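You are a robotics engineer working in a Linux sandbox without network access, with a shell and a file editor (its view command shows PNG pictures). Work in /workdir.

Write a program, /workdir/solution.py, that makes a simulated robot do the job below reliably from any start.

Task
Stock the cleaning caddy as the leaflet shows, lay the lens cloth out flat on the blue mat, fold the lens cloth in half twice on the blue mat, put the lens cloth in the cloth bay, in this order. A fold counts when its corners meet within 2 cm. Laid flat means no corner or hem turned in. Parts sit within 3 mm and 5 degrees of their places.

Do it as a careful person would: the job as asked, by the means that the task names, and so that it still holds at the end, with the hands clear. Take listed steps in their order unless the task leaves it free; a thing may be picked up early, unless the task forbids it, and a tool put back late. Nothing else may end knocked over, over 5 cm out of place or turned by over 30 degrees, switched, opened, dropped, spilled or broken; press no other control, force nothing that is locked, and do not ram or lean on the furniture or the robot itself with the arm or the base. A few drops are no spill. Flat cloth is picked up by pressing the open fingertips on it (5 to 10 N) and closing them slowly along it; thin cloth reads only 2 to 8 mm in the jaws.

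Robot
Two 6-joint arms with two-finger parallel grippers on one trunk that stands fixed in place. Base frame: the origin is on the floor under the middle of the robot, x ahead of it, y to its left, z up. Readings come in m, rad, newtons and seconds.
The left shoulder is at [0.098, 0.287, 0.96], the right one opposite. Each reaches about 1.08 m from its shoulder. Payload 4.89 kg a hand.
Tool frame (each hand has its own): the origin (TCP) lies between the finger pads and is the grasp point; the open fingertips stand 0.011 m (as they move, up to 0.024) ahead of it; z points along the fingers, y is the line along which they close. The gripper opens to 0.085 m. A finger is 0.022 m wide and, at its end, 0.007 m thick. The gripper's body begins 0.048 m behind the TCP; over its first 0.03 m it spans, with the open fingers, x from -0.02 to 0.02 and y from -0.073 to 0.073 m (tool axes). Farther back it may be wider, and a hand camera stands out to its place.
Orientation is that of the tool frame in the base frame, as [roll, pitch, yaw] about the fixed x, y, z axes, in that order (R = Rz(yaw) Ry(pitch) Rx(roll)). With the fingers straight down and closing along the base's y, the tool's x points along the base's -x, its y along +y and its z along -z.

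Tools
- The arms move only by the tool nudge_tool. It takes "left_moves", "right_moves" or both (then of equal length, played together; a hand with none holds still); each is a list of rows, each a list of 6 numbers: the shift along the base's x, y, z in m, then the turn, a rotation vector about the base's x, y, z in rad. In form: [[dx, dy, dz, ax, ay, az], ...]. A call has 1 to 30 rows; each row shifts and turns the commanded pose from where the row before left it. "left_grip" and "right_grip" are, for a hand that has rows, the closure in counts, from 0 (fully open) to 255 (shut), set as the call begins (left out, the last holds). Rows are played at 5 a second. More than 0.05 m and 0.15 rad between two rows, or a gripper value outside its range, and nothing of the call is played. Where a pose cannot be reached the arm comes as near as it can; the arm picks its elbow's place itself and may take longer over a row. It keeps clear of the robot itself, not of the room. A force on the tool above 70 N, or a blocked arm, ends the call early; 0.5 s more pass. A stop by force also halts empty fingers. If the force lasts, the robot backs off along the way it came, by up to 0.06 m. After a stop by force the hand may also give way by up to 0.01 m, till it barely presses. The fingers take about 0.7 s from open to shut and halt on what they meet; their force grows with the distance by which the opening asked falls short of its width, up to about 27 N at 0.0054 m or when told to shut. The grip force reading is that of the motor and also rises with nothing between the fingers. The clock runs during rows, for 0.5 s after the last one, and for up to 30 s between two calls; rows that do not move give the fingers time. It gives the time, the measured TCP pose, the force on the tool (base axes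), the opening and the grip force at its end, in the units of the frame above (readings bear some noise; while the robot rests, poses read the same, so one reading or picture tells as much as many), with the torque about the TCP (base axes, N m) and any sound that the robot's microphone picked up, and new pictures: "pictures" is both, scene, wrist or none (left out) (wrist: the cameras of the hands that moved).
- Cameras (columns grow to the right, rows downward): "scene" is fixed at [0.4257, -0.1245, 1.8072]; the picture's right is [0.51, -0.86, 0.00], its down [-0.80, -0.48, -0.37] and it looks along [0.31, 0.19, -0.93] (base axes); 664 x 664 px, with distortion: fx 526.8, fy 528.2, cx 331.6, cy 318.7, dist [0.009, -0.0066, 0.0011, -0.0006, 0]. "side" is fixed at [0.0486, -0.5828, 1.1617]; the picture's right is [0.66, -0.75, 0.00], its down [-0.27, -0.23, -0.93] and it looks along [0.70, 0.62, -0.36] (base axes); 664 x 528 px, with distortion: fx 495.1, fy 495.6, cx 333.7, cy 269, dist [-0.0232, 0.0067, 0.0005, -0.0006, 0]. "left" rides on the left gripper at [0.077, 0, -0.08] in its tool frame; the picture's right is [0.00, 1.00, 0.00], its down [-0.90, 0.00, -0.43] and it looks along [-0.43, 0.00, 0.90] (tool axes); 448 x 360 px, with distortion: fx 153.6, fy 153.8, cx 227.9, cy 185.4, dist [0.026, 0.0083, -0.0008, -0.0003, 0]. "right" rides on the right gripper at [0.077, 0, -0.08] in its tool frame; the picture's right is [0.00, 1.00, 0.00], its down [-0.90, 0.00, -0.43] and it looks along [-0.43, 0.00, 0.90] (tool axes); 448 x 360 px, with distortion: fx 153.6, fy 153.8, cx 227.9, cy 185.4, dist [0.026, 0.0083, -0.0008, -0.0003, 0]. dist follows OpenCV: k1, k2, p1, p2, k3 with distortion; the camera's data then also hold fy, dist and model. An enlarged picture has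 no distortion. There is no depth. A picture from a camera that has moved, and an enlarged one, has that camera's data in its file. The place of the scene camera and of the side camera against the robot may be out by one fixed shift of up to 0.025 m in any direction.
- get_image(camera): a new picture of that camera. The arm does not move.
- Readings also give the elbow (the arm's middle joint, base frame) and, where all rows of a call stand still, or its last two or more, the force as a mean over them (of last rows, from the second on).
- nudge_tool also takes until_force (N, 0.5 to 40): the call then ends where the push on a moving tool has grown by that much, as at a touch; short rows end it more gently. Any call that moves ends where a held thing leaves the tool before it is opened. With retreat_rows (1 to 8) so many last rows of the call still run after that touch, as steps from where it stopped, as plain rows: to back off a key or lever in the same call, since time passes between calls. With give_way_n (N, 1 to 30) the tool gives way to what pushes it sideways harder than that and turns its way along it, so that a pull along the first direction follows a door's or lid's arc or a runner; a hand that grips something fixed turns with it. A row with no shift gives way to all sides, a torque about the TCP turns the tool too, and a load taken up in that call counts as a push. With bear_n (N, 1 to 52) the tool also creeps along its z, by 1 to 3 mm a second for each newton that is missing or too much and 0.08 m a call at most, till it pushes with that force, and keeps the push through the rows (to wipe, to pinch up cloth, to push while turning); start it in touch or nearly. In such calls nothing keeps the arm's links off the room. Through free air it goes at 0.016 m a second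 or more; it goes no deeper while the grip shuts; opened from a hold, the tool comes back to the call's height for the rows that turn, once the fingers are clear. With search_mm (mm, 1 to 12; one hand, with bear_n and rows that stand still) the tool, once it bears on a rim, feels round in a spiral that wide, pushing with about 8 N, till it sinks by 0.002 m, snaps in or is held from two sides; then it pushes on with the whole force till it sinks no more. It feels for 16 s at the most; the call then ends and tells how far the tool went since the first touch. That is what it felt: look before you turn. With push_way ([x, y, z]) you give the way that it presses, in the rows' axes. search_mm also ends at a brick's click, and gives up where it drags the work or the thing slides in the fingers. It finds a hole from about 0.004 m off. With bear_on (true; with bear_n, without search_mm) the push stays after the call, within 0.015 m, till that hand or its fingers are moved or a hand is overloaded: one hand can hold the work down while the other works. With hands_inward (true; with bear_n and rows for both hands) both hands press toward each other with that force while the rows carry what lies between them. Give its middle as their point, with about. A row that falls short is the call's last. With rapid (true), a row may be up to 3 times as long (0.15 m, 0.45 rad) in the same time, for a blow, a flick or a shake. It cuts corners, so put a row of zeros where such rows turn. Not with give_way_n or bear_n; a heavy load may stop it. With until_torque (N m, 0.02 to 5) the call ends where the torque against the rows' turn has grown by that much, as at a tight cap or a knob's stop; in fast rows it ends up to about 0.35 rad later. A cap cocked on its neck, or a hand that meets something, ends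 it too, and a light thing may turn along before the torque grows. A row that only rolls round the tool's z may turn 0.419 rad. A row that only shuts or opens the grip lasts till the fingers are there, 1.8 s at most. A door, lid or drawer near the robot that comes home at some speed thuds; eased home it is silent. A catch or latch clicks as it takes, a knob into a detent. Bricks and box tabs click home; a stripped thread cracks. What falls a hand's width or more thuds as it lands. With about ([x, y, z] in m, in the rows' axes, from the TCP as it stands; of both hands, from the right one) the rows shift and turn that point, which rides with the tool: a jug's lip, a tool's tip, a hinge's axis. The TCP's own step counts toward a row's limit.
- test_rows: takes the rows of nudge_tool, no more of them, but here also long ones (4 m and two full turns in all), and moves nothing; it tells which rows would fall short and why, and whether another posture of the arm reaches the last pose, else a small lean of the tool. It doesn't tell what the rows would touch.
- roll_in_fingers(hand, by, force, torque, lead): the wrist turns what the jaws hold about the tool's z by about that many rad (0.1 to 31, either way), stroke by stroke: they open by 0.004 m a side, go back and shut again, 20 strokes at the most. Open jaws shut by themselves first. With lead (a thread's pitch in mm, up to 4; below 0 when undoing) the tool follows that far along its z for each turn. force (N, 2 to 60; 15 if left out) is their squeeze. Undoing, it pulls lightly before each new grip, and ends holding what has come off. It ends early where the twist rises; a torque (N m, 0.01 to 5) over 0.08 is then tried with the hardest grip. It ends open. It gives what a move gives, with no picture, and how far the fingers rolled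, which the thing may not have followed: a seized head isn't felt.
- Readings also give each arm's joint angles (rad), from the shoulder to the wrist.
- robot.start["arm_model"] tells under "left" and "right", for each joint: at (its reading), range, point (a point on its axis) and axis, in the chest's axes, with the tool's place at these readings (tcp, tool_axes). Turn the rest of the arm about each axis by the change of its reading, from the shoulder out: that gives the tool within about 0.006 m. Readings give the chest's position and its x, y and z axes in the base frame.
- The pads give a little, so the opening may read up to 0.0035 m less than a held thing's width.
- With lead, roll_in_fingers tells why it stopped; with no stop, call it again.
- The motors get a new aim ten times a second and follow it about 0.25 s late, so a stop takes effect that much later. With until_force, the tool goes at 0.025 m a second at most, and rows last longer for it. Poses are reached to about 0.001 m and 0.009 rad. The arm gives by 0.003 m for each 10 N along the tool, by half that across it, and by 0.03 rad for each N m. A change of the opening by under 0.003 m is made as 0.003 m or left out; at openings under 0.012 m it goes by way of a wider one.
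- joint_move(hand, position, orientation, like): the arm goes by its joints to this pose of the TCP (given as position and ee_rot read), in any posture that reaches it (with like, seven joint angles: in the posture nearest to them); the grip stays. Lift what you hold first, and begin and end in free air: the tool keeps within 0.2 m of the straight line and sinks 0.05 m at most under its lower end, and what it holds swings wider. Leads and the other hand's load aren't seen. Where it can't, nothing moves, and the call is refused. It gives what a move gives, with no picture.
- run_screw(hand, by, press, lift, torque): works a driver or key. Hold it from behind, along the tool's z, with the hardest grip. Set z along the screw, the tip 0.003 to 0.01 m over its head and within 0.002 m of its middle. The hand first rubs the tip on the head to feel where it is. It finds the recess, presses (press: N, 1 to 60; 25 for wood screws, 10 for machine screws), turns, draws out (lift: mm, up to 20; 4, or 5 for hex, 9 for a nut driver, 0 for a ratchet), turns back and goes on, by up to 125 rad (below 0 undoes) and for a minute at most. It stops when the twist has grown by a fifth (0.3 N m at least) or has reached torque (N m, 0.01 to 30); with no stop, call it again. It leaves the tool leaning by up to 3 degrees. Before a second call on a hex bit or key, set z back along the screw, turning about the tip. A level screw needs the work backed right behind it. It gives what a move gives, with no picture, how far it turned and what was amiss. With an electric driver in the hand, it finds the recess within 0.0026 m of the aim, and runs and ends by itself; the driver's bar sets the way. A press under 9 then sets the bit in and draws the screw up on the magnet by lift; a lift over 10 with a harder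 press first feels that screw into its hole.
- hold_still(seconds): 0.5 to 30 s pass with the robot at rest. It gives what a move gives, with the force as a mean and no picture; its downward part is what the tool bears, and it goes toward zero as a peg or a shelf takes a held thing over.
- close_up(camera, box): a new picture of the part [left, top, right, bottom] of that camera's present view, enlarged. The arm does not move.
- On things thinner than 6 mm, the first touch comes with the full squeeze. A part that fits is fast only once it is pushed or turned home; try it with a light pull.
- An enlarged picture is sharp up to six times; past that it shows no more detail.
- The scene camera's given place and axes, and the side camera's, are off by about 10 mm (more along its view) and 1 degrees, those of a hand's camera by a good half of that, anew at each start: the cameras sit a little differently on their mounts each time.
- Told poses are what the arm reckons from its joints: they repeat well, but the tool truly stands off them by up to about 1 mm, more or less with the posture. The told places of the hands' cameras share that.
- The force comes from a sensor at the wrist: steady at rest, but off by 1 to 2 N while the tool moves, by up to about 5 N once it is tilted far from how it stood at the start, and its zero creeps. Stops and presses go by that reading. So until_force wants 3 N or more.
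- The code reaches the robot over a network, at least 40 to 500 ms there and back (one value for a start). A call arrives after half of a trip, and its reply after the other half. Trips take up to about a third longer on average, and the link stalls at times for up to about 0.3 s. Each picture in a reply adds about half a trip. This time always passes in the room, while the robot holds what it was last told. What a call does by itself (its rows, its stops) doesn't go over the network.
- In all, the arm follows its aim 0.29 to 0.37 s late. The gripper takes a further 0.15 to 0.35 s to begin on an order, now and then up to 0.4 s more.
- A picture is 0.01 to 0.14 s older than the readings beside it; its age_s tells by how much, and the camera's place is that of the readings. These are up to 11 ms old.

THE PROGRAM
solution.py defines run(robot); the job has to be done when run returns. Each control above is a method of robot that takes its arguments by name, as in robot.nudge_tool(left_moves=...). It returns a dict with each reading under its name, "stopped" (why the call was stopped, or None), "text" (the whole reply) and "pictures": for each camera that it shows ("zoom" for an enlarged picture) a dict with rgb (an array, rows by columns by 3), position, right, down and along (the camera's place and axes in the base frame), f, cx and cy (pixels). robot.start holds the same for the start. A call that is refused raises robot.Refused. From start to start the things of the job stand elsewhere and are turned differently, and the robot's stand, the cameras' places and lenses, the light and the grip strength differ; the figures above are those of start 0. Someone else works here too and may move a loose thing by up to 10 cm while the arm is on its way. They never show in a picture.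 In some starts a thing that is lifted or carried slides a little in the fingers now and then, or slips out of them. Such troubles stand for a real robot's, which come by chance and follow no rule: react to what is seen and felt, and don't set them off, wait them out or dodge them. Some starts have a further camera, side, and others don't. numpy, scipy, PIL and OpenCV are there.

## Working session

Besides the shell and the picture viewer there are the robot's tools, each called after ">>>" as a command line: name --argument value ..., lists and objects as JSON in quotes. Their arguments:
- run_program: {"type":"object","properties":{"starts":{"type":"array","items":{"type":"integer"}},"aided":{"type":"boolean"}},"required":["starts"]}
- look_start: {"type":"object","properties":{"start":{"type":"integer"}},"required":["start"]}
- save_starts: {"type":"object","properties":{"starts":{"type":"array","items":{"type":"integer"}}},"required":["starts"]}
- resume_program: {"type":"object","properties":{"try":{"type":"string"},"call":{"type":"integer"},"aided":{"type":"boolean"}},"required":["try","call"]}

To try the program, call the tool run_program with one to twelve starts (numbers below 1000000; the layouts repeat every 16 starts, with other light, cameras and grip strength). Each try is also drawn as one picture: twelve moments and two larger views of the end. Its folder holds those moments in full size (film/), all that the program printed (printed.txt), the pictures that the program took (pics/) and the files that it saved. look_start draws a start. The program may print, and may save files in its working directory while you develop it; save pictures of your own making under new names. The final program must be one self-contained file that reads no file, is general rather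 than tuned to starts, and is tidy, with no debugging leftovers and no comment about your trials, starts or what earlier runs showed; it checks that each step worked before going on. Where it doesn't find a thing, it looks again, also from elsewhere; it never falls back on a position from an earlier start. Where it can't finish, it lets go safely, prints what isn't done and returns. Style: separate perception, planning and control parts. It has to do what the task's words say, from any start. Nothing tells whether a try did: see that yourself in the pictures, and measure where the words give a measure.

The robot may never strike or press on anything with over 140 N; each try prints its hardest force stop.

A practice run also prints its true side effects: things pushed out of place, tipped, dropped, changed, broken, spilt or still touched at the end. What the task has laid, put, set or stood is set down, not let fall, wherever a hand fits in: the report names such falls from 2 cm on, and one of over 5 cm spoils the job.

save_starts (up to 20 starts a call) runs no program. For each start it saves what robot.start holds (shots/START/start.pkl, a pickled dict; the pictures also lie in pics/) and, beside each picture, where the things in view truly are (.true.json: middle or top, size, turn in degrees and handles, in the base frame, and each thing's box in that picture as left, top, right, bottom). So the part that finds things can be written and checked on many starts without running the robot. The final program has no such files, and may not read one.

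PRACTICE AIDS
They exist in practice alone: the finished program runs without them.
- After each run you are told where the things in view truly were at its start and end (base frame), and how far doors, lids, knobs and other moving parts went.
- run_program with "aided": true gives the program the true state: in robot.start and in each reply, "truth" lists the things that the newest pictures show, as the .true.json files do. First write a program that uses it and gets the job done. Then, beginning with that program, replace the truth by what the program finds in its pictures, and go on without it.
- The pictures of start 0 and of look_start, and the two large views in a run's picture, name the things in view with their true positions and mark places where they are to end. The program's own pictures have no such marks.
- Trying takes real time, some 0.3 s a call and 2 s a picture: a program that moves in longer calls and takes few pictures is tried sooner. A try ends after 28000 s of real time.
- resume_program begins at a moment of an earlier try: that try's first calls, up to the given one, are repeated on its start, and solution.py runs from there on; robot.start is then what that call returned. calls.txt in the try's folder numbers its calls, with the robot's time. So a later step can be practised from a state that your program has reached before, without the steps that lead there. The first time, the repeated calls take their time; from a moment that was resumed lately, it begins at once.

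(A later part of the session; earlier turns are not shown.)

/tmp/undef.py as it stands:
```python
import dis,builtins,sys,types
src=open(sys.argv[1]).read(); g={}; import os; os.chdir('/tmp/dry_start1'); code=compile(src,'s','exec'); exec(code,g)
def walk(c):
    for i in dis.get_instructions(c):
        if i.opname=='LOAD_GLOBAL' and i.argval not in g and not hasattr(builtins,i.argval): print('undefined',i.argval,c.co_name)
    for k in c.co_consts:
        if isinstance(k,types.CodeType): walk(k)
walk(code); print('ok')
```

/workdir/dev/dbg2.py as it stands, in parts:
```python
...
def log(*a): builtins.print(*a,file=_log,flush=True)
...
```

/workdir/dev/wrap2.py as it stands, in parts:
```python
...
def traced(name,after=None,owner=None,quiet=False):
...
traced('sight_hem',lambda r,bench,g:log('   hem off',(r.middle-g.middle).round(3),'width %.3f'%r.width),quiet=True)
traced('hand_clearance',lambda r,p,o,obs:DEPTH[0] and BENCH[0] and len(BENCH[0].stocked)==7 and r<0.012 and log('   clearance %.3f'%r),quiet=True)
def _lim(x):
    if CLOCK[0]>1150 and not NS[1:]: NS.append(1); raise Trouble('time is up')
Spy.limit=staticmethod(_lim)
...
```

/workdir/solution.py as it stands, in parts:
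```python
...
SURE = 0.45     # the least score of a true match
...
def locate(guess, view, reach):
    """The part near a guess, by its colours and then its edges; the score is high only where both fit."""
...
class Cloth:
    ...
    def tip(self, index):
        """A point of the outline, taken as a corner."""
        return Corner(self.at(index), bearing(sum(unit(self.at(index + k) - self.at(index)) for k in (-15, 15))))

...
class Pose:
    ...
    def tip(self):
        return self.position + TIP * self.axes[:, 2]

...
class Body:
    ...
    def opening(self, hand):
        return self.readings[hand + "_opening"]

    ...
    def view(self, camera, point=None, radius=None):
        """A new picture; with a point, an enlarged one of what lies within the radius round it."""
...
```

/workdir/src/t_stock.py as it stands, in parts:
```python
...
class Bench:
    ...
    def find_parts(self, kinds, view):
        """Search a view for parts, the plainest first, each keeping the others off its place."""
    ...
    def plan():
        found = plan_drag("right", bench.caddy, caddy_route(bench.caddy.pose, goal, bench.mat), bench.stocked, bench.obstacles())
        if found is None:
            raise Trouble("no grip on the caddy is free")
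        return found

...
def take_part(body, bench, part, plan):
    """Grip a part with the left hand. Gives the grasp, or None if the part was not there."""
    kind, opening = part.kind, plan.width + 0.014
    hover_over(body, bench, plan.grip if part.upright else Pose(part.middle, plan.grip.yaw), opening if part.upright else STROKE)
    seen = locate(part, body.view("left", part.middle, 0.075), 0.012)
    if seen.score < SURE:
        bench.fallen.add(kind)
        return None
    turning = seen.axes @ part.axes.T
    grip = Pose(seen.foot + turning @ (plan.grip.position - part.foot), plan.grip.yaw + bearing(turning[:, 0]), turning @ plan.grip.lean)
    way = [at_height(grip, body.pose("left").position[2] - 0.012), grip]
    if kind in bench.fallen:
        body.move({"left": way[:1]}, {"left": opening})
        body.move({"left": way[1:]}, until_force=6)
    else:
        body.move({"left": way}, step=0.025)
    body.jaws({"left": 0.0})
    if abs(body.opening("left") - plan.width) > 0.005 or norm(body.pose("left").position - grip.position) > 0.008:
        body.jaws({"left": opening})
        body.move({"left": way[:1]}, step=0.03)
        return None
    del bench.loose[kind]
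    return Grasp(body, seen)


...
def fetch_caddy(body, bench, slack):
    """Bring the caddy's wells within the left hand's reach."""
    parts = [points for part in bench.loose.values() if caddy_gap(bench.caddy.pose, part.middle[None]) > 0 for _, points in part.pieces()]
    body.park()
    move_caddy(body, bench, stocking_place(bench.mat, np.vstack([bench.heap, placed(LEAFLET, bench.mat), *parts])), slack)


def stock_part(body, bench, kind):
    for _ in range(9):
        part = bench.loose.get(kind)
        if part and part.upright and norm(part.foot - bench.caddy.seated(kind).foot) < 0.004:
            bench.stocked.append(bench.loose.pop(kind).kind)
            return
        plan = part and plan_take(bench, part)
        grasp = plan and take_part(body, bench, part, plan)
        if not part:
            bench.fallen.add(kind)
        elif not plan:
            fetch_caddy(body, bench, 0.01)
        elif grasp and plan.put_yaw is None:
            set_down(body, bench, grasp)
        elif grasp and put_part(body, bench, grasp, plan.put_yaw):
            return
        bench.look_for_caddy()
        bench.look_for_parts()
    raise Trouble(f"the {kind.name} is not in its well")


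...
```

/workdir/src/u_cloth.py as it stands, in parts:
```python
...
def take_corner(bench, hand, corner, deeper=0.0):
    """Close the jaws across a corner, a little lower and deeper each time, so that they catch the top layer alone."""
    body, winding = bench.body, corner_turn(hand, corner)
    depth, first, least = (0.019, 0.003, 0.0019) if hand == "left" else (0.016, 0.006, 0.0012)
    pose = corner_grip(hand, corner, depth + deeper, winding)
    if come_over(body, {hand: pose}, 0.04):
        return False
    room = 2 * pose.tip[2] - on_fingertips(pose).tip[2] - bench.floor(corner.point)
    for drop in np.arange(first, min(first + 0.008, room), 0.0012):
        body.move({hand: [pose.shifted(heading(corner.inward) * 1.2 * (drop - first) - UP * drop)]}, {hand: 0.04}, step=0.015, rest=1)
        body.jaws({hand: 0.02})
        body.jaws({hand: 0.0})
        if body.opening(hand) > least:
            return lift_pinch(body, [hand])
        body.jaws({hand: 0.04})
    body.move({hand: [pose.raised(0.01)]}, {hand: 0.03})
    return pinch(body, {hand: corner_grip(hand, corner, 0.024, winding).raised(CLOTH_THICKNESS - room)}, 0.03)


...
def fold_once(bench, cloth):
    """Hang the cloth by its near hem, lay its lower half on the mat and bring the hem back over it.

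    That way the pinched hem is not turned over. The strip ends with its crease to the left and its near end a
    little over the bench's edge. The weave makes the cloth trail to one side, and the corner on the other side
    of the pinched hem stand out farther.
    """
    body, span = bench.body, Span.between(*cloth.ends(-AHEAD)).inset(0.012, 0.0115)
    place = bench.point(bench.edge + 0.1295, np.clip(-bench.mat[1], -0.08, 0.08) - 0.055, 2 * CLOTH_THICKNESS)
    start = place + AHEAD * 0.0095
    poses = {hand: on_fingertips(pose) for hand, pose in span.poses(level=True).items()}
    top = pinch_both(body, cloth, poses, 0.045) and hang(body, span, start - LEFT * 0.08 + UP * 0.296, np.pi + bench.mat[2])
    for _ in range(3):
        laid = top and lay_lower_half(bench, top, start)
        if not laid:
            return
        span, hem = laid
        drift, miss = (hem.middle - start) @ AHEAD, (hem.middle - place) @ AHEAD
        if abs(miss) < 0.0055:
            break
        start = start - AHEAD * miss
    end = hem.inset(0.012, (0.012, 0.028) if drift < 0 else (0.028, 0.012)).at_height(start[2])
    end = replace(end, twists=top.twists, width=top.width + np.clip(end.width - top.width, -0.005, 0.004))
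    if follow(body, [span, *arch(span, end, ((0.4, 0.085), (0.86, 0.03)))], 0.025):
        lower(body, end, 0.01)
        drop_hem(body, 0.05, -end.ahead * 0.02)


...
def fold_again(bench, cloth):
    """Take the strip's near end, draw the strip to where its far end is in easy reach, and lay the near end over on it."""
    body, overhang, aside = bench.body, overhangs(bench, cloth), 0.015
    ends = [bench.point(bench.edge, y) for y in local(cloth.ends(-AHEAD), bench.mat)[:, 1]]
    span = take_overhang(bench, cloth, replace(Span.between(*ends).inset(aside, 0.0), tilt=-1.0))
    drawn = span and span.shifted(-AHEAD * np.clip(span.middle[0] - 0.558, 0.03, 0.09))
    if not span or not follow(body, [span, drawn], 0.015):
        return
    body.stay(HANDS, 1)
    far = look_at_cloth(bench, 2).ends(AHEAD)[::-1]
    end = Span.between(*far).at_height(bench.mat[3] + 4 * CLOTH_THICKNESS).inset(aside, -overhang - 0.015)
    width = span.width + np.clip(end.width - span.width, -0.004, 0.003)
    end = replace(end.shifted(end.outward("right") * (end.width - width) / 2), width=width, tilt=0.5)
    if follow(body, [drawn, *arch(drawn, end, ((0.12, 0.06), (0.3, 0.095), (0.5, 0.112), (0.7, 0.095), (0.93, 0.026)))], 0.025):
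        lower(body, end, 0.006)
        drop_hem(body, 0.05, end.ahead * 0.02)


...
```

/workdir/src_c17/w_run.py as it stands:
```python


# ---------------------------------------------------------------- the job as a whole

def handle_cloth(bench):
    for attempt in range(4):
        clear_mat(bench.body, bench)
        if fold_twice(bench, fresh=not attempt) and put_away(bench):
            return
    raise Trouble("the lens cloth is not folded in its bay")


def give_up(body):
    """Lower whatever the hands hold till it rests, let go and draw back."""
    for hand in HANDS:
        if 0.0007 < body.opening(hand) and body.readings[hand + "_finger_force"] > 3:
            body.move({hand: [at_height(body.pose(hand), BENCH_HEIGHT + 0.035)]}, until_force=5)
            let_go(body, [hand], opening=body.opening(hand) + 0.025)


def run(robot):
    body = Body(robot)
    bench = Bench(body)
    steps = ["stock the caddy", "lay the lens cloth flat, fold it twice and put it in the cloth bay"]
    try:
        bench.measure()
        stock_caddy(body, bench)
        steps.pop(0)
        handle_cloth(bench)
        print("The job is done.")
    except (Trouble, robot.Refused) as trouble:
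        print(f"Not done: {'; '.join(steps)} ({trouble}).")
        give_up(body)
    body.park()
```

```bash
cd /workdir && python3 - <<'E'
def sub(f,a,b):
    s=open(f).read(); assert s.count(a)==1,(f,a,s.count(a)); open(f,'w').write(s.replace(a,b))
sub('src/u_cloth.py','''    depth, first, least = (0.019, 0.003, 0.0019) if hand == "left" else (0.016, 0.006, 0.0012)
''','''    depth, first = (0.019, 0.003) if hand == "left" else (0.016, 0.006)
''')
sub('src/u_cloth.py','''        if body.opening(hand) > least:
''','''        if body.opening(hand) > (0.0018 if hand == "left" and drop == first else 0.0012):
''')
sub('src/u_cloth.py','(0.012, 0.028) if drift < 0 else (0.028, 0.012)','(0.012, 0.034) if drift < 0 else (0.028, 0.018)')
sub('src/u_cloth.py','-overhang - 0.015)','-overhang - 0.018)')
sub('src/t_stock.py','''    seen = locate(part, body.view("left", part.middle, 0.075), 0.012)
    if seen.score < SURE:
        bench.fallen.add(kind)
        return None
''','''    view = body.view("left", part.middle, 0.075)
    seen = locate(part, view, 0.012)
    if seen.score < SURE:
        bench.fallen.add(kind)
        if not part.upright:
            bench.find_parts([kind], view)
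        return None
''')
sub('src/t_stock.py','''    """Grip a part with the left hand. Gives the grasp, or None if the part was not there."""''','''    """Grip a part with the left hand. Gives the grasp, or None if the part did not stand or lie as it was thought to."""''')
sub('src/t_stock.py','''            fetch_caddy(body, bench, 0.01)
        elif grasp and plan.put_yaw is None:''','''            fetch_caddy(body, bench, 0.01)
        elif not grasp and bench.loose[kind] is not part:
            continue
        elif grasp and plan.put_yaw is None:''')
sub('src/t_stock.py','''    for _ in range(9):
        part = bench.loose.get(kind)''','''    for _ in range(14):
        part = bench.loose.get(kind)''')
s=open('dev/wrap2.py').read()
s=s.replace("CLOCK[0]>1150","CLOCK[0]>880")
s=s.replace("traced('hand_clearance'","traced('jaws',lambda r,b,o:len(o)==1 and 0.0 in o.values() and b.opening(*o)<0.01 and log('    shut',b.opening(*o),b.tip(*o)),Body,True)\nif 0: traced('hand_clearance'")
open('dev/wrap2.py','w').write(s)
E
./build.sh dev/dbg2.py dev/cz.py dev/wrap2.py; python3 /tmp/undef.py /workdir/solution.py; sed -n '/^def stock_part/,/^def stock_caddy/p' src/t_stock.py; cat src/n_stock.py | sed -n '/^def plan_pick_up/,/^def /p'
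```

```text
ok
def stock_part(body, bench, kind):
    for _ in range(14):
        part = bench.loose.get(kind)
        if part and part.upright and norm(part.foot - bench.caddy.seated(kind).foot) < 0.004:
            bench.stocked.append(bench.loose.pop(kind).kind)
            return
        plan = part and plan_take(bench, part)
        grasp = plan and take_part(body, bench, part, plan)
        if not part:
            bench.fallen.add(kind)
        elif not plan:
            fetch_caddy(body, bench, 0.01)
        elif not grasp and bench.loose[kind] is not part:
            continue
        elif grasp and plan.put_yaw is None:
            set_down(body, bench, grasp)
        elif grasp and put_part(body, bench, grasp, plan.put_yaw):
            return
        bench.look_for_caddy()
        bench.look_for_parts()
    raise Trouble(f"the {kind.name} is not in its well")


def stock_caddy(body, bench):
def plan_pick_up(hand, part, obstacles, relief):
    """A grip across a fallen part: leant toward its top, so that it can be stood up, or else from straight above."""
    kind, toward_top = part.kind, bearing(part.axes[:, 2])
    width = kind.length if kind.length and abs(part.axes[2, 0]) > 0.7 else 2 * kind.radius
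    waist = part.foot + 0.45 * kind.height * part.axes[:, 2]
    floor = part.bottom
    for half, pitch in ((np.pi, 0.6), (0, -1.0), (np.pi, 0.0), (0, 0.0), (np.pi, 0.3), (np.pi, -0.3), (0, 0.3), (0, -0.3)):
        pose = pitched(waist, usable_yaw(hand, waist, toward_top + half), pitch)
        lowest = (pose.position + hand_points(width) @ pose.axes.T)[:, 2].min()
        away = UP - pose.axes[:, 2]
        pose = pose.shifted(away / away[2] * max(0.0, floor + 0.002 - lowest))
        if (in_reach(hand, pose.raised(0.12)) and hand_clearance(pose, width + 0.012, obstacles) > 0.002
                and (abs(pitch) < 0.5 or relief.clears(hand, pose.raised(0.004), width + 0.012))):
            return Transfer(pose, width)
    return None


def can_stand_up(hand, part, relief):
```

```bash
cd /workdir && ls && cat build.sh && cat dev/wrap2.py && wc -l src/*.py && python3 /tmp/undef.py /workdir/solution.py
```

```text
build.sh
dev
fake.py
gaps.py
lib.py
log.txt
m.py
mg.py
mt.py
mw.py
pics
queue.txt
runs
shots
solution.py
src
src_c11
src_c12
src_c13
src_c14
src_c15
src_c16
src_c17
src_c18
start0
v
#!/bin/bash
# build.sh [extra dev files]: concatenates src and the extras
cd /workdir; cat src/*.py > lib.py; cat lib.py "$@" > solution.py

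import traceback
BENCH=[None]; DEPTH=[0]
def safe(f,*a):
    try: f(*a)
    except Exception as e: log('   (log failed %r)'%e)
def traced(name,after=None,owner=None,quiet=False):
    f=getattr(owner,name) if owner else globals()[name]
    def g(*a,**k):
        if not quiet: log('[%d %.0f]'%(CLOCK[1],CLOCK[0]),' '*DEPTH[0]+'>',name,*[x.name for x in a if isinstance(x,Kind)])
        DEPTH[0]+=1
        try: r=f(*a,**k)
        except Exception as e:
            if not getattr(e,'seen',0): e.seen=1; log('EXC',traceback.format_exc() if not isinstance(e,Trouble) else e)
            raise
        finally: DEPTH[0]-=1
        if after: safe(after,r,*a)
        return r
    if owner: setattr(owner,name,g)
    else: globals()[name]=g
def near(b,hands,tag):
    b.robot.get_image(camera=list(hands)[-1]) if TRUTH else 0
    log('   '+tag,[b.opening(h) for h in hands],*(['ABCD'[j]+h[0]+str(np.round((own()[j]-b.tip(h))*1000).astype(int)) for h in hands for j in range(4) if norm(own()[j]-b.tip(h))<0.06] if TRUTH else []))
def shot(c,bench,*a):
    v=VIEWS[-1][2]; T=own() if TRUTH else []; NS[0]+=1
    tag='r1' if c.spread>0.7 else 'f1' if c.folded(1) else 'x' if c.size[1]>0.21 or c.size[0]<0.11 else 'f2' if caddy_gap(bench.caddy.pose,c.middle[None])>0 else 'bay'
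    log('[%d %.0f]'%(CLOCK[1],CLOCK[0]),'t%d'%NS[0],tag,'spread %.3f'%c.spread,'open',TRUTH and TRUTH['lens cloth'].get('lies_open'),'chords',np.array([norm(s[0]-s[-1]) for s in c.sides]).round(3),'size',c.size.round(3),'flat',c.flat,'room %.3f'%bay_room(bench.caddy,c.outline).min() if tag=='bay' else '')
    if tag not in('x','r1') and TRUTH: gaps(tag)
    M=c.middle; r=0.24 if tag in('r1','x') else 0.18 if tag=='f1' else 0.11; im=topview(v,M,r).copy()
    for j,k in enumerate(T): cv2.circle(im,(int((M[1]+r-k[1])*250/r),int((M[0]+r-k[0])*250/r)),4,((255,0,0),(0,160,0),(0,0,0),(255,0,255))[j],1)
    cv2.imwrite('t%d%s.png'%(NS[0],tag),im[:,:,::-1])
for n in 'move_caddy stock_part set_down put_down_here open_by_flap open_by_diagonal lay_again smooth fold_once fold_again lift_folded lay_in_bay tidy_in_bay fetch_cloth trail_out lay_by_corners handle_cloth stock_caddy give_up take_corner take_lost_corner gather_corner'.split(): traced(n)
traced('look_at_cloth',shot,quiet=True)
traced('flatten',lambda r,bench,*a:log('   tip z %.1f lean %.2f'%((bench.body.tip('right')[2]-0.05-bench.mat[3])*1000,norm(bench.body.pose('right').lean))))
traced('lift_pinch',lambda r,b,h:near(b,h,'PINCH %s'%r),quiet=True)
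traced('cloth_share',lambda r,v,p:len(p)==36 and log('   left lying %.2f'%r),quiet=True)
traced('take_part',lambda r,*a:r or log('   not taken'),quiet=True)
traced('put_part',lambda r,b,bench,g,y:(r or log('   not put'),TRUTH and err(bench.caddy.seated(g.kind),'seated')),quiet=True)
traced('holds',lambda r,g:(not r or norm(g.held.middle-g.part.in_frame(g.first_view.hand).middle)>0) and log('   held',r,'%.2f'%g.held.score,(g.held.middle-g.part.in_frame(g.first_view.hand).middle).round(3)),Grasp,True)
traced('look_for_caddy',lambda r,bench:(BENCH.__setitem__(0,bench),log('[%d %.0f] caddy %.2f'%(CLOCK[1],CLOCK[0],bench.caddy.score),bench.caddy.pose,'mat',bench.mat)),Bench,True)
traced('look_for_parts',lambda r,bench:TRUTH and [err(p,'found') for p in bench.loose.values() if p.score<0.6 or not p.upright],Bench)
traced('unmoved',lambda r,*a:r or log('   MOVED'),Cloth,True)
traced('follow',lambda r,b,*a:r or log('   follow failed',[b.opening(h) for h in HANDS]),quiet=True)
traced('come_over',lambda r,*a:r and log('   come_over',r),quiet=True)
traced('sight_corners',lambda r,*a:[log('    corner',c.point,'in %.0f ang %.0f notch %.2f side %d'%(np.degrees(c.inward),np.degrees(c.angle),c.notch,c.side),c.unfolded[:2]) for c in r]+[log('    (%d)'%len(r))],quiet=True)
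traced('overhangs',lambda r,*a:log('   overhang',r),quiet=True)
traced('sight_hem',lambda r,bench,g:log('   hem off',(r.middle-g.middle).round(3),'width %.3f'%r.width),quiet=True)
traced('jaws',lambda r,b,o:len(o)==1 and 0.0 in o.values() and b.opening(*o)<0.01 and log('    shut',b.opening(*o),b.tip(*o)),Body,True)
if 0: traced('hand_clearance',lambda r,p,o,obs:DEPTH[0] and BENCH[0] and len(BENCH[0].stocked)==7 and r<0.012 and log('   clearance %.3f'%r),quiet=True)
def _lim(x):
    if CLOCK[0]>880 and not NS[1:]: NS.append(1); raise Trouble('time is up')
Spy.limit=staticmethod(_lim)
_run=run
def run(robot):
    try: _run(Spy(robot))
    finally:
        log('END',CLOCK); dump(BENCH[0])
    15 src/a_head.py
    70 src/b_things.py
    68 src/c_geom.py
   220 src/d_view.py
    69 src/e_mat.py
   249 src/f_parts.py
    71 src/g_caddy.py
   199 src/h_cloth.py
   136 src/m_arm.py
   244 src/n_stock.py
   194 src/o_cloth.py
   111 src/s_control.py
   370 src/t_stock.py
   580 src/u_cloth.py
    39 src/w_run.py
  2635 total
ok
```

```bash
cd /workdir && cat src/u_cloth.py src/w_run.py
```

```text
# ---------------------------------------------------------------- the job: handling the cloth

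def look_at_cloth(bench, layers=1):
    """The cloth as the scene camera shows it; if it does not, as a hand's camera does."""
    body, z = bench.body, bench.mat[3] + layers * CLOTH_THICKNESS
    for _ in range(2):
        rough = find_cloth(body.view("scene"), z)
        cloth = rough and find_cloth(body.view("scene", rough.middle, 0.27), z)
        if cloth:
            return cloth
    for hand in HANDS:
        cloth = None if holds(body, hand) else find_cloth(bench.look_down(hand, bench.point(-0.1, 0.3 * SIDE[hand])), z)
        if cloth and bench.on_bench(cloth.middle):
            return cloth
    raise Trouble("the lens cloth was not found")


def survey_cloth(bench, layers=1):
    bench.body.park()
    return look_at_cloth(bench, layers)


def sight_corners(bench, hand, point, radius):
    """The cloth's corners round a point, from two looks of a hand's camera."""
    body, views = bench.body, []
    point, height = at(point, bench.height + 0.01), 0.13 + 0.9 * radius
    for side in (1, -1):
        aside = side * SIDE[hand] * 0.25 * height * heading(arm_bearing(hand, point) + np.pi / 2)
        body.move({hand: [lookout(hand, point - aside, height)]}, {hand: 0.04}, rest=1)
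        views.append(body.view(hand, point, radius))
    return find_corners(views, point[2])


def holds(body, hand):
    return 0.0007 < body.opening(hand) < 0.015


def both_hold(body):
    return all(holds(body, hand) for hand in HANDS)


def come_over(body, poses, opening, height=0.025):
    """Bring the open hands to a height over their poses; gives the reason if they did not get there."""
    if any(stretch(hand, pose) > 0.98 or norm(pose.lean) > 1.15 for hand, pose in poses.items()):
        return "out of reach"
    return (body.travel({hand: tips_at(hand, pose.tip + UP * 0.09, pose.yaw, pose.lean) for hand, pose in poses.items()},
                        dict.fromkeys(poses, opening))
            or body.move({hand: [pose.raised(height)] for hand, pose in poses.items()}, rest=1))


def press(body, poses, opening, force, stages=()):
    """Press the fingertips on the cloth and, still pressing, take the jaws through some openings."""
    body.move({hand: [pose.raised(0.004 - tip_setback(opening))] for hand, pose in poses.items()},
              dict.fromkeys(poses, opening), step=0.02, until_force=10)
    body.stay(poses, 5, bear_n=force, push_way=DOWN)
    for stage in stages:
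        body.stay(poses, 2, dict.fromkeys(poses, stage), bear_n=force, push_way=DOWN)
        body.stay(poses, 2, bear_n=force, push_way=DOWN)


def pinch(body, poses, opening, force=7, stages=()):
    """Press the open fingertips on the cloth and close them along it."""
    press(body, poses, opening, force, stages)
    body.stay(poses, 2, dict.fromkeys(poses, 0.0), bear_n=force, push_way=DOWN)
    return lift_pinch(body, poses)


def lift_pinch(body, hands):
    """Raise the shut hands a little; unless each has cloth, they let go again."""
    body.shift(dict.fromkeys(hands, UP * 0.02), 2)
    if all(body.opening(hand) > 0.0012 for hand in hands):
        return True
    let_go(body, hands)
    return False


def pinch_both(body, cloth, poses, opening):
    """Pinch the cloth with both hands, if it still lies where it was seen."""
    return (workable(poses) and not come_over(body, poses, opening) and cloth.unmoved(body.view("left"), poses["left"].tip)
            and pinch(body, poses, opening))


def pinch_tip(bench, hand, corner, depth, opening, winding=0.0):
    """Pinch a tip of the cloth with the jaws across it, that far inside it."""
    poses = {hand: corner_grip(hand, replace(corner, point=at(corner.point, bench.floor(corner.point) + CLOTH_THICKNESS)), depth, winding)}
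    return not come_over(bench.body, poses, opening, 0.035) and pinch(bench.body, poses, opening, 9)


def take_corner(bench, hand, corner, deeper=0.0):
    """Close the jaws across a corner, a little lower and deeper each time, so that they catch the top layer alone."""
    body, winding = bench.body, corner_turn(hand, corner)
    depth, first = (0.019, 0.003) if hand == "left" else (0.016, 0.006)
    pose = corner_grip(hand, corner, depth + deeper, winding)
    if come_over(body, {hand: pose}, 0.04):
        return False
    room = 2 * pose.tip[2] - on_fingertips(pose).tip[2] - bench.floor(corner.point)
    for drop in np.arange(first, min(first + 0.008, room), 0.0012):
        body.move({hand: [pose.shifted(heading(corner.inward) * 1.2 * (drop - first) - UP * drop)]}, {hand: 0.04}, step=0.015, rest=1)
        body.jaws({hand: 0.02})
        body.jaws({hand: 0.0})
        if body.opening(hand) > (0.0018 if hand == "left" and drop == first else 0.0012):
            return lift_pinch(body, [hand])
        body.jaws({hand: 0.04})
    body.move({hand: [pose.raised(0.01)]}, {hand: 0.03})
    return pinch(body, {hand: corner_grip(hand, corner, 0.024, winding).raised(CLOTH_THICKNESS - room)}, 0.03)


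def span_now(body):
    span = Span.between(*map(body.tip, HANDS))
    return replace(span, twists=np.array([body.pose(hand).yaw - span.angle for hand in HANDS]))


def follow(body, stops, step=0.03):
    """Take the cloth through some spans; tells whether both hands still have it."""
    poses = [span.poses() for span in spans_along(stops, step)]
    stopped = body.move({hand: [both[hand] for both in poses] for hand in HANDS}, step=1.2 * step)
    return not stopped and both_hold(body)


def draw_taut(body, span, most):
    """Part the hands till the cloth pulls at them; gives the span a little short of that."""
    count = int(min(30, (most - span.width) / 0.003))
    if count > 0:
        body.shift({hand: span.outward(hand) * 0.0015 * count for hand in HANDS}, count, until_force=4)
    return replace(span, width=span_now(body).width - 0.005)


def hang(body, span, middle, angle):
    """Lift the pinched cloth till it hangs free and bring it over a place; gives the span there, or None."""
    now = span_now(body)
    span = replace(span, middle=now.middle, angle=now.angle, width=now.width + 0.003)
    lifted = replace(span, tilt=0.0).at_height(middle[2])
    top = replace(lifted, middle=middle, angle=angle)
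    if not follow(body, [span, lifted, top]):
        return None
    body.stay(HANDS, 3)
    return top


def lower(body, span, height):
    """Bring the fingertips to a height over the span."""
    body.move({hand: [on_fingertips(pose).raised(height)] for hand, pose in span.poses().items()}, step=0.01, rest=1)


def lay_down(body, top, end, direction, length, height, drag=0.0):
    """From where the cloth hangs, draw it over the mat to the span's end place."""
    way = [replace(end.shifted(shift), tilt=share * end.tilt) for shift, share in trail(direction, length, height, drag)]
    if not both_hold(body) or not follow(body, [top, *way[:-1]]):
        return False
    lower(body, end, height)
    return True


def drop_hem(body, opening, sweep=np.zeros(3)):
    """Open both hands, moving on by `sweep` so that the inner fingers do not push the hem back, and rise straight."""
    body.shift(dict.fromkeys(HANDS, sweep), 3, dict.fromkeys(HANDS, opening))
    body.shift(dict.fromkeys(HANDS, UP * 0.04), 3)


def let_go(body, hands, away=np.zeros(3), opening=0.035):
    body.stay(hands, 2, dict.fromkeys(hands, opening))
    poses = {hand: body.pose(hand) for hand in hands}
    body.move({hand: [pose.shifted(away * 0.015 - pose.axes[:, 2] * 0.03), tips_at(hand, pose.tip + UP * 0.09, pose.yaw, pose.lean)]
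               for hand, pose in poses.items()}, step=0.025)


def trail_out(bench, hand, turning=0.0):
    """Let the cloth hang from one hand, turn it about so far and draw it out over the mat to the left, still holding it."""
    body, end = bench.body, bench.point(-0.07, 0.25 + 0.05 * SIDE[hand])
    body.park([other for other in HANDS if other != hand])
    now = body.pose(hand)
    yaw = np.copysign(np.pi / 2, np.sin(now.yaw + turning))
    room = min(1.0, (caddy_gap(bench.caddy.pose, end[None]) - 0.14) / 0.43)
    way = [tips_at(hand, end + shift * [1, room, 1], yaw, leaning(SIDE[hand] * LEFT, 0.8 * share)) for shift, share in trail(LEFT, 0.41, 0.02)]
    body.move({hand: [tips_at(hand, at(now.tip, way[0].tip[2]), now.yaw), way[0]]}, step=0.035, rest=4)
    body.move({hand: way[1:]}, step=0.03)


def put_cloth_down(bench):
    """Lay whatever still hangs from the hands on the mat, and let go."""
    body = bench.body
    if both_hold(body):
        span = span_now(body)
        low = replace(span, middle=bench.point(-0.05, 0.1, 0.025), angle=np.pi / 2)
        follow(body, [span, span.shifted(UP * 0.05), replace(low, middle=at(low.middle, span.middle[2] + 0.05)), low])
    held = [hand for hand in HANDS if holds(body, hand)]
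    if len(held) == 1:
        trail_out(bench, *held)
    if held:
        let_go(body, held)


# ---------------------------------------------------------------- the job: laying the cloth flat

def take_first_corner(bench, cloth):
    """The left hand takes the corner that lies on top of the heap; gives it, or None."""
    corner = max(sight_corners(bench, "left", cloth.middle, 0.19), key=lambda c: min(c.notch, 1) + 50 * c.point[2], default=None)
    if not corner:
        return None
    close = [c for c in sight_corners(bench, "left", corner.point, 0.05) if norm(c.point - corner.point) < 0.015]
    if close:
        corner = replace(corner, point=at(close[0].point, (close[0].point[2] + corner.point[2]) / 2), inward=close[0].inward)
    elif not cloth.unmoved(bench.body.view("left"), corner.point):
        return None
    return corner if take_corner(bench, "left", corner) else None


def take_lost_corner(bench):
    """The left hand takes the corner anew that has slipped from it, if that lies free; gives it, or None."""
    lost = bench.body.tip("left")
    let_go(bench.body, ["left"])
    cloth = survey_cloth(bench)
    corner = min(map(cloth.corner, cloth.tips), key=lambda c: norm(c.point - lost), default=None)
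    free = corner and norm(corner.point - lost) < 0.07 and not corner.turned
    return corner if free and pinch_tip(bench, "left", corner, 0.019, 0.05, corner_turn("left", corner)) else None


def turn_back(body, corner):
    """Draw the flap that the left hand holds back over its fold, which bares the next corner."""
    now = body.pose("left")
    start, way = at(now.tip, corner.point[2]), corner.unfolded
    body.move({"left": [tips_at("left", start + way * share + UP * height, now.yaw, leaning(way, lean))
                        for share, height, lean in ((0.4, 0.06, 0.35), (0.8, 0.04, 0.7), (1.15, 0.012, 0.9))]}, step=0.02)


def take_next_corner(bench, cloth, deeper):
    """The right hand takes the corner that the flap in the left hand has bared; gives it, or None."""
    held = bench.body.tip("left")

    def best(corners):
        corners = [corner for corner in corners if abs(norm(corner.point - held) - 0.22) < 0.035 and corner.notch >= 0.45]
        return max(corners, key=lambda corner: min(corner.notch, 1) - corner.angle - 10 * abs(norm(corner.point - held) - 0.22), default=None)

    rough = best(map(cloth.corner, cloth.tips))
    corner = rough and (best(sight_corners(bench, "right", rough.point, 0.07)) or best(sight_corners(bench, "right", rough.point, 0.1)))
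    return corner if corner and take_corner(bench, "right", corner, deeper) else None


def lay_by_corners(bench, turns, way=1):
    """Lift the cloth by the two corners in the hands, turning each so far, and draw it out over the mat: ahead (1) or back (-1)."""
    body, span = bench.body, span_now(bench.body)
    yaws = np.array([body.pose(hand).yaw for hand in HANDS]) + turns
    top = Span(bench.point(-0.03 - 0.09 * way, 0, CLOTH + 0.033), np.pi / 2, min(span.width + 0.03, 0.25), yaws - np.pi / 2)
    if follow(body, [span, replace(span.shifted(UP * 0.08), width=min(span.width, top.width)), top]):
        top = draw_taut(body, top, 0.292)
        end = replace(top, middle=bench.point(0.144 * way - 0.016, 0, CLOTH_THICKNESS))
        if lay_down(body, top, end, way * AHEAD, 0.29, 0.004):
            let_go(body, HANDS, way * AHEAD)


def open_by_flap(bench, cloth):
    """Open a heap by the corner that is turned over on its top and the one that this hides; tells whether it got a grip."""
    body = bench.body
    first = take_first_corner(bench, cloth)
    if not first or not first.turned or norm(first.unfolded) > 0.2:
        return bool(first)
    turn_back(body, first)
    if not holds(body, "left"):
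        first = take_lost_corner(bench)
    for deeper in (0.0, 0.005):
        second = holds(body, "left") and take_next_corner(bench, look_at_cloth(bench), deeper)
        if second and both_hold(body):
            lay_by_corners(bench, [corner_turn("left", first), corner_turn("right", second)])
            break
        body.park(["right"])
    return True


def take_diagonal(bench, cloth):
    """Take two opposite corners of any heap. What hangs lowest from a hand is a corner; from a corner, the opposite one."""
    body = bench.body
    tip = cloth.far_tip(bench.point(0.25, -0.35))
    for least in (0.36, 0.36, 0.355, 0.3):
        if not pinch_tip(bench, "left", tip, 0.028, 0.045):
            return False
        trail_out(bench, "left", -np.pi / 2 - tip.inward)
        cloth = look_at_cloth(bench)
        tip = cloth.far_tip(body.tip("left"))
        if not holds(body, "left"):
            return False
        if norm(tip.point - body.tip("left")) > least:
            return pinch_tip(bench, "right", tip, 0.034, 0.05)
        let_go(body, ["left"], LEFT)
    return False


def open_by_diagonal(bench, cloth):
    """Open any heap: lay it as a triangle, keep one end of the long side and take the upper layer's tip."""
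    body = bench.body
    if not take_diagonal(bench, cloth):
        return
    span = span_now(body)
    end = replace(span, middle=bench.point(-0.16, 0.03, CLOTH_THICKNESS), angle=np.pi / 2, width=min(span.width + 0.01, 0.37))
    top = end.shifted(UP * 0.25 + AHEAD * 0.21)
    if not follow(body, [span, span.shifted(UP * 0.1), top]) or not lay_down(body, top, end, -AHEAD, 0.2, 0.008):
        return
    let_go(body, ["right"], -LEFT)
    for deeper in (0.0, 0.015, 0.03):
        body.park(["right"])
        cloth = look_at_cloth(bench, 2)
        apex = replace(cloth.far_tip(end.middle - AHEAD), inward=np.pi)
        winding = corner_turn("right", apex)
        if holds(body, "left") and pinch_tip(bench, "right", apex, 0.05 + deeper, 0.05, winding):
            return lay_by_corners(bench, [-np.pi / 4, winding])


def lay_again(bench, cloth, last_way):
    """Lay a cloth anew that lies nearly flat; gives the way that the hands went."""
    plan = plan_relay(cloth, last_way)
    if pinch_both(bench.body, cloth, plan.poses, 0.05):
        lay_by_corners(bench, plan.turns, plan.way)
    return plan.way


def smooth(bench, cloth, slant):
    """Spread the fingers on two opposite corners of the cloth and stroke outward, which draws its puckers out."""
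    body, (poses, strokes) = bench.body, plan_smoothing(cloth, slant)
    if workable(poses) and not come_over(body, poses, 0.02) and cloth.unmoved(body.view("left"), poses["left"].tip):
        press(body, poses, 0.02, 9, (0.038, 0.055))
        body.shift(strokes, 4, bear_n=5, push_way=DOWN)
        body.shift(dict.fromkeys(HANDS, UP * 0.03), 3)


def on_mat(bench, cloth):
    return abs(local(cloth.outline, bench.mat)[:, :2]).max() < MAT / 2 + 0.002


def lay_flat(bench, fresh):
    """Lay the cloth flat on the mat; `fresh` if it has not been handled yet."""
    way, slants, flap_tries = 1, [1, -1], 2 * fresh
    for _ in range(24):
        cloth = survey_cloth(bench)
        if cloth.flat and on_mat(bench, cloth) and (cloth.spread > 0.935 or not slants):
            return cloth
        if cloth.spread > 0.8 and on_mat(bench, cloth) and slants:
            smooth(bench, cloth, slants.pop())
        elif cloth.spread > 0.65:
            way, slants = lay_again(bench, cloth, way), [1, -1]
        else:
            way, slants = 1, [1, -1]
            if flap_tries:
                flap_tries = 0 if open_by_flap(bench, cloth) else flap_tries - 1
            else:
                open_by_diagonal(bench, cloth)
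        put_cloth_down(bench)
    raise Trouble("the lens cloth does not lie flat")


# ---------------------------------------------------------------- the job: folding the cloth and putting it away

LOWER_HALF = (  # the hands' way, ahead and up, from the place where the hanging cloth's hem is to land
    (-0.08, 0.296), (-0.07, 0.266), (-0.06, 0.236), (0.06, 0.175), (0.18, 0.15), (0.19, 0.08), (0.15, 0.1))


def sight_hem(bench, guess):
    """The ends of the hem that trails behind the hands, each from its hand's camera, as a span; `guess` is one."""
    ends = []
    for hand in HANDS:
        cloth = find_cloth(bench.body.view(hand, guess.tip(hand), 0.09), guess.middle[2])
        end = cloth and cloth.corner_near(guess.tip(hand), -guess.ahead, guess.outward(hand))
        ends.append(end if cloth and norm(end - guess.tip(hand)) < 0.06 else guess.tip(hand))
    return Span.between(*ends)


def lay_lower_half(bench, top, start):
    """Draw the hanging cloth's lower half out from a place; gives the hands' span and the hem that trails, or None."""
    way = [replace(top, middle=start + top.ahead * ahead + UP * up) for ahead, up in LOWER_HALF]
    if not follow(bench.body, [span_now(bench.body), *way], 0.025):
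        return None
    bench.body.stay(HANDS, 1)
    return way[-1], sight_hem(bench, replace(top, middle=start - top.ahead * 0.022 - UP * CLOTH_THICKNESS, width=top.width + 0.024))


def fold_once(bench, cloth):
    """Hang the cloth by its near hem, lay its lower half on the mat and bring the hem back over it.

    That way the pinched hem is not turned over. The strip ends with its crease to the left and its near end a
    little over the bench's edge. The weave makes the cloth trail to one side, and the corner on the other side
    of the pinched hem stand out farther.
    """
    body, span = bench.body, Span.between(*cloth.ends(-AHEAD)).inset(0.012, 0.0115)
    place = bench.point(bench.edge + 0.1295, np.clip(-bench.mat[1], -0.08, 0.08) - 0.055, 2 * CLOTH_THICKNESS)
    start = place + AHEAD * 0.0095
    poses = {hand: on_fingertips(pose) for hand, pose in span.poses(level=True).items()}
    top = pinch_both(body, cloth, poses, 0.045) and hang(body, span, start - LEFT * 0.08 + UP * 0.296, np.pi + bench.mat[2])
    for _ in range(3):
        laid = top and lay_lower_half(bench, top, start)
        if not laid:
            return
        span, hem = laid
        drift, miss = (hem.middle - start) @ AHEAD, (hem.middle - place) @ AHEAD
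        if abs(miss) < 0.0055:
            break
        start = start - AHEAD * miss
    end = hem.inset(0.012, (0.012, 0.034) if drift < 0 else (0.028, 0.018)).at_height(start[2])
    end = replace(end, twists=top.twists, width=top.width + np.clip(end.width - top.width, -0.005, 0.004))
    if follow(body, [span, *arch(span, end, ((0.4, 0.085), (0.86, 0.03)))], 0.025):
        lower(body, end, 0.01)
        drop_hem(body, 0.05, -end.ahead * 0.02)


def take_overhang(bench, cloth, span):
    """Take both layers by their faces where they stand over the bench's edge, with a finger from below."""
    body, opening = bench.body, 0.04
    finger = opening / 2 * (span.ahead * np.cos(span.tilt) - UP * np.sin(span.tilt))
    level = span.shifted(finger - span.ahead * 0.002)
    under = level.shifted(-UP * 0.018)
    before = under.shifted(-span.ahead * 0.045).poses()
    if come_over(body, before, opening, 0.04) or not cloth.unmoved(body.view("left"), span.tip("left") + span.ahead * 0.07):
        return None
    if body.move({hand: [before[hand], under.poses()[hand], level.poses()[hand]] for hand in HANDS}, step=0.015, rest=1):
        return None
    body.jaws(dict.fromkeys(HANDS, opening / 2))
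    body.jaws(dict.fromkeys(HANDS, 0.0))
    return level.shifted(UP * 0.02) if lift_pinch(body, HANDS) else None


def overhangs(bench, cloth):
    return bench.edge - local(cloth.ends(-AHEAD), bench.mat)[:, 0]


def fold_again(bench, cloth):
    """Take the strip's near end, draw the strip to where its far end is in easy reach, and lay the near end over on it."""
    body, overhang, aside = bench.body, overhangs(bench, cloth), 0.015
    ends = [bench.point(bench.edge, y) for y in local(cloth.ends(-AHEAD), bench.mat)[:, 1]]
    span = take_overhang(bench, cloth, replace(Span.between(*ends).inset(aside, 0.0), tilt=-1.0))
    drawn = span and span.shifted(-AHEAD * np.clip(span.middle[0] - 0.558, 0.03, 0.09))
    if not span or not follow(body, [span, drawn], 0.015):
        return
    body.stay(HANDS, 1)
    far = look_at_cloth(bench, 2).ends(AHEAD)[::-1]
    end = Span.between(*far).at_height(bench.mat[3] + 4 * CLOTH_THICKNESS).inset(aside, -overhang - 0.018)
    width = span.width + np.clip(end.width - span.width, -0.004, 0.003)
    end = replace(end.shifted(end.outward("right") * (end.width - width) / 2), width=width, tilt=0.5)
    if follow(body, [drawn, *arch(drawn, end, ((0.12, 0.06), (0.3, 0.095), (0.5, 0.112), (0.7, 0.095), (0.93, 0.026)))], 0.025):
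        lower(body, end, 0.006)
        drop_hem(body, 0.05, end.ahead * 0.02)


def flatten(bench, corner, depth, openings):
    """Press down the ridge that a pinch has left at a corner, with the right hand, spreading its fingers through some openings."""
    body, pose = bench.body, corner_grip("right", corner, depth)
    if (hand_clearance(pose, openings[-1], bench.obstacles()) > 0.003
            and not come_over(body, {"right": pose.shifted(heading(corner.inward) * 0.02)}, openings[0], 0.045)):
        body.move({"right": [pose.raised(0.018)]}, step=0.02)
        press(body, {"right": pose}, openings[0], 8.5, openings[1:])
        body.shift({"right": UP * 0.05}, 4)


def pat_corners(bench, cloth, z):
    flatten(bench, far_corner(cloth, "right", z), 0.03, (0.0, 0.015))


def fold_twice(bench, cloth):
    """Fold the flat cloth twice; tells whether that worked. A fold that did not get going is tried again."""
    for _ in range(5):
        if cloth.flat:
            fold_once(bench, cloth)
        elif cloth.folded(1) and overhangs(bench, cloth).min() > 0:
            print("The lens cloth is folded once.")
            pat_corners(bench, cloth, bench.mat[3] + 3 * CLOTH_THICKNESS)
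            bench.body.park()
            fold_again(bench, cloth)
        else:
            break
        put_cloth_down(bench)
        cloth = survey_cloth(bench, 2)
    if not cloth.folded(2) or not on_mat(bench, cloth):
        return False
    print("The lens cloth is folded twice.")
    pat_corners(bench, cloth, bench.mat[3] + 5 * CLOTH_THICKNESS)
    return True


def gather_corner(bench, hand, cloth, guess, ahead):
    """Sweep all layers of a far corner of the folded cloth together between the wide open jaws; gives the grip, or None."""
    body, inward = bench.body, -unit(ahead + SIDE[hand] * np.cross(UP, ahead))
    if come_over(body, {hand: sweep_grip(hand, cloth, guess, inward)}, STROKE, 0.05):
        return None
    cloth = find_cloth(body.view(hand, guess + inward * 0.02, 0.09), guess[2] + 2 * CLOTH_THICKNESS)
    corner = cloth and at(cloth.corner_near(guess, ahead, SIDE[hand] * np.cross(UP, ahead)), guess[2])
    if not cloth or norm(corner - guess) > 0.045:
        return None
    pose = sweep_grip(hand, cloth, corner, inward)
    body.move({hand: [pose.raised(0.04)]})
    return pose if pinch(body, {hand: pose}, STROKE, 10, (0.055, 0.03)) else None


def take_loose_corners(bench, cloth, guess, ahead):
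    """The right hand takes all four corners of the folded cloth; if it sees one left lying, it takes them anew."""
    body = bench.body
    for last in (False, False, True):
        pose = gather_corner(bench, "right", cloth, guess, ahead)
        if not pose:
            return False
        inward = heading(pose.yaw)
        body.move({"right": [pose.shifted(inward * 0.03 + UP * 0.035)]}, step=0.015, rest=2)
        place = np.vstack([circle(*pose.tip[:2], radius, pose.tip[2] + 0.001, 12) for radius in (0.003, 0.007, 0.011)])
        if last or cloth_share(body.view("right", pose.tip, 0.05), place) < 0.12:
            body.move({"right": [tips_at("right", pose.tip + inward * 0.005 + UP * 0.015, pose.yaw, leaning(-LEFT, 0.45))]}, step=0.015)
            return holds(body, "right")
        body.move({"right": [pose.raised(0.004)]}, step=0.015, rest=1)
        let_go(body, ["right"], opening=0.05)


def lift_folded(bench, cloth):
    """Take the folded cloth by its far corners, the loose ones first, and lift it till it hangs; gives the span, or None."""
    body = bench.body
    right, left = (at(end, bench.mat[3]) for end in cloth.ends(AHEAD))
    ahead = Span.between(left, right).ahead
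    if not take_loose_corners(bench, cloth, right, ahead):
        return None
    if not any(gather_corner(bench, "left", cloth, left, ahead) for _ in range(2)) or not both_hold(body):
        let_go(body, HANDS)
        return None
    span = replace(span_now(body), splay=np.array([0.0, 0.45]))
    top = replace(span, middle=at(span.middle - ahead * 0.11, bench.mat[3] + 0.2), tilt=-0.3, splay=np.array([0.2, 0.2]))
    if not follow(body, [span, span.toward(top, 0.3), top], 0.025):
        return None
    return top


def lay_in_bay(bench, top):
    """Lower the hanging cloth's crease into the bay at its end wall and lay the cloth toward the wells."""
    body, caddy = bench.body, bench.caddy
    end = replace(top, middle=caddy.point(0, BAY_MIDDLE + 0.055, CADDY_HEIGHT - BAY_FLOOR - CLOTH_THICKNESS),
                  angle=wrap(caddy.pose[2] + np.pi), tilt=-0.1)
    way = [replace(end.shifted(UP * up - end.ahead * back), tilt=end.tilt + share * (top.tilt - end.tilt))
           for back, up, share in ((0.11, 0.2, 1), (0.11, 0.15, 1), (0.13, 0.125, 1), (0.105, 0.095, 0.9), (0.035, 0.035, 0.3), (0.003, 0.015, 0))]
    if follow(body, [top, *way], 0.025):
        lower(body, end, 0.007)
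        drop_hem(body, 0.038)


def in_bay(caddy, cloth):
    """Whether the cloth lies in the bay, still of the size that two folds give it."""
    return bay_room(caddy, cloth.outline).min() > -0.008 and abs(cloth.size - CLOTH / 2).max() < 0.035


def tidy_in_bay(bench, cloth):
    """Smooth the two corners by which the cloth was carried."""
    z = bench.caddy.top - CADDY_HEIGHT + BAY_FLOOR + 5 * CLOTH_THICKNESS
    for hand in HANDS:
        flatten(bench, far_corner(cloth, hand, z), 0.055, (0.03, 0.045, 0.06))
    pat_corners(bench, survey_cloth(bench, 3), z)


def put_away(bench):
    """Draw the caddy beside the folded cloth, where both hands reach its bay, and lay the cloth in; tells whether it is in."""
    body = bench.body
    for _ in range(5):
        cloth = survey_cloth(bench, 3)
        bench.look_for_caddy()
        if in_bay(bench.caddy, cloth):
            tidy_in_bay(bench, cloth)
            return in_bay(bench.caddy, survey_cloth(bench, 3))
        if not cloth.folded(2) or caddy_gap(bench.caddy.pose, cloth.outline) < 0:
            return False
        goal = beside_cloth(bench.mat, cloth)
        if not bench.caddy_at(goal, 0.013):
            move_caddy(body, bench, goal, 0.013)
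            cloth = survey_cloth(bench, 2)
        top = lift_folded(bench, cloth)
        if top:
            lay_in_bay(bench, top)
        put_cloth_down(bench)
    return False


def fetch_cloth(bench):
    """If the cloth lies on the caddy, pinch it and lay it on the mat."""
    for _ in range(3):
        cloth = survey_cloth(bench)
        bench.look_for_caddy()
        if caddy_gap(bench.caddy.pose, cloth.outline) > 0:
            return
        poses = {"right": tips_at("right", level_spot(cloth, bench.caddy), 0.0, level=True)}
        if not come_over(bench.body, poses, 0.045, 0.06) and pinch(bench.body, poses, 0.045, 9):
            put_cloth_down(bench)


# ---------------------------------------------------------------- the job as a whole

def handle_cloth(bench):
    """Lay the cloth flat, fold it and put it away; if that goes wrong, begin with it anew."""
    for attempt in range(4):
        clear_mat(bench.body, bench)
        cloth = lay_flat(bench, fresh=not attempt)
        print("The lens cloth lies flat.")
        if fold_twice(bench, cloth) and put_away(bench):
            return
        fetch_cloth(bench)
    raise Trouble("the lens cloth does not stay folded")


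def give_up(body):
    """Lower whatever the hands hold till it rests, let go and draw back."""
    for hand in HANDS:
        if body.opening(hand) > 0.0007 and body.readings[hand + "_finger_force"] > 3:
            body.move({hand: [at_height(body.pose(hand), BENCH_HEIGHT + 0.035)]}, until_force=5)
            let_go(body, [hand], opening=body.opening(hand) + 0.025)


def run(robot):
    body = Body(robot)
    bench = Bench(body)
    open_steps = ["stock the caddy", "lay the lens cloth flat, fold it twice and put it in the cloth bay"]
    try:
        bench.measure()
        stock_caddy(body, bench)
        open_steps.pop(0)
        print("The caddy is stocked.")
        handle_cloth(bench)
        print("The lens cloth lies in the cloth bay; the job is done.")
    except Exception as trouble:
        print(f"Not done: {'; '.join(open_steps)} ({trouble}).")
        give_up(body)
    body.park()
```

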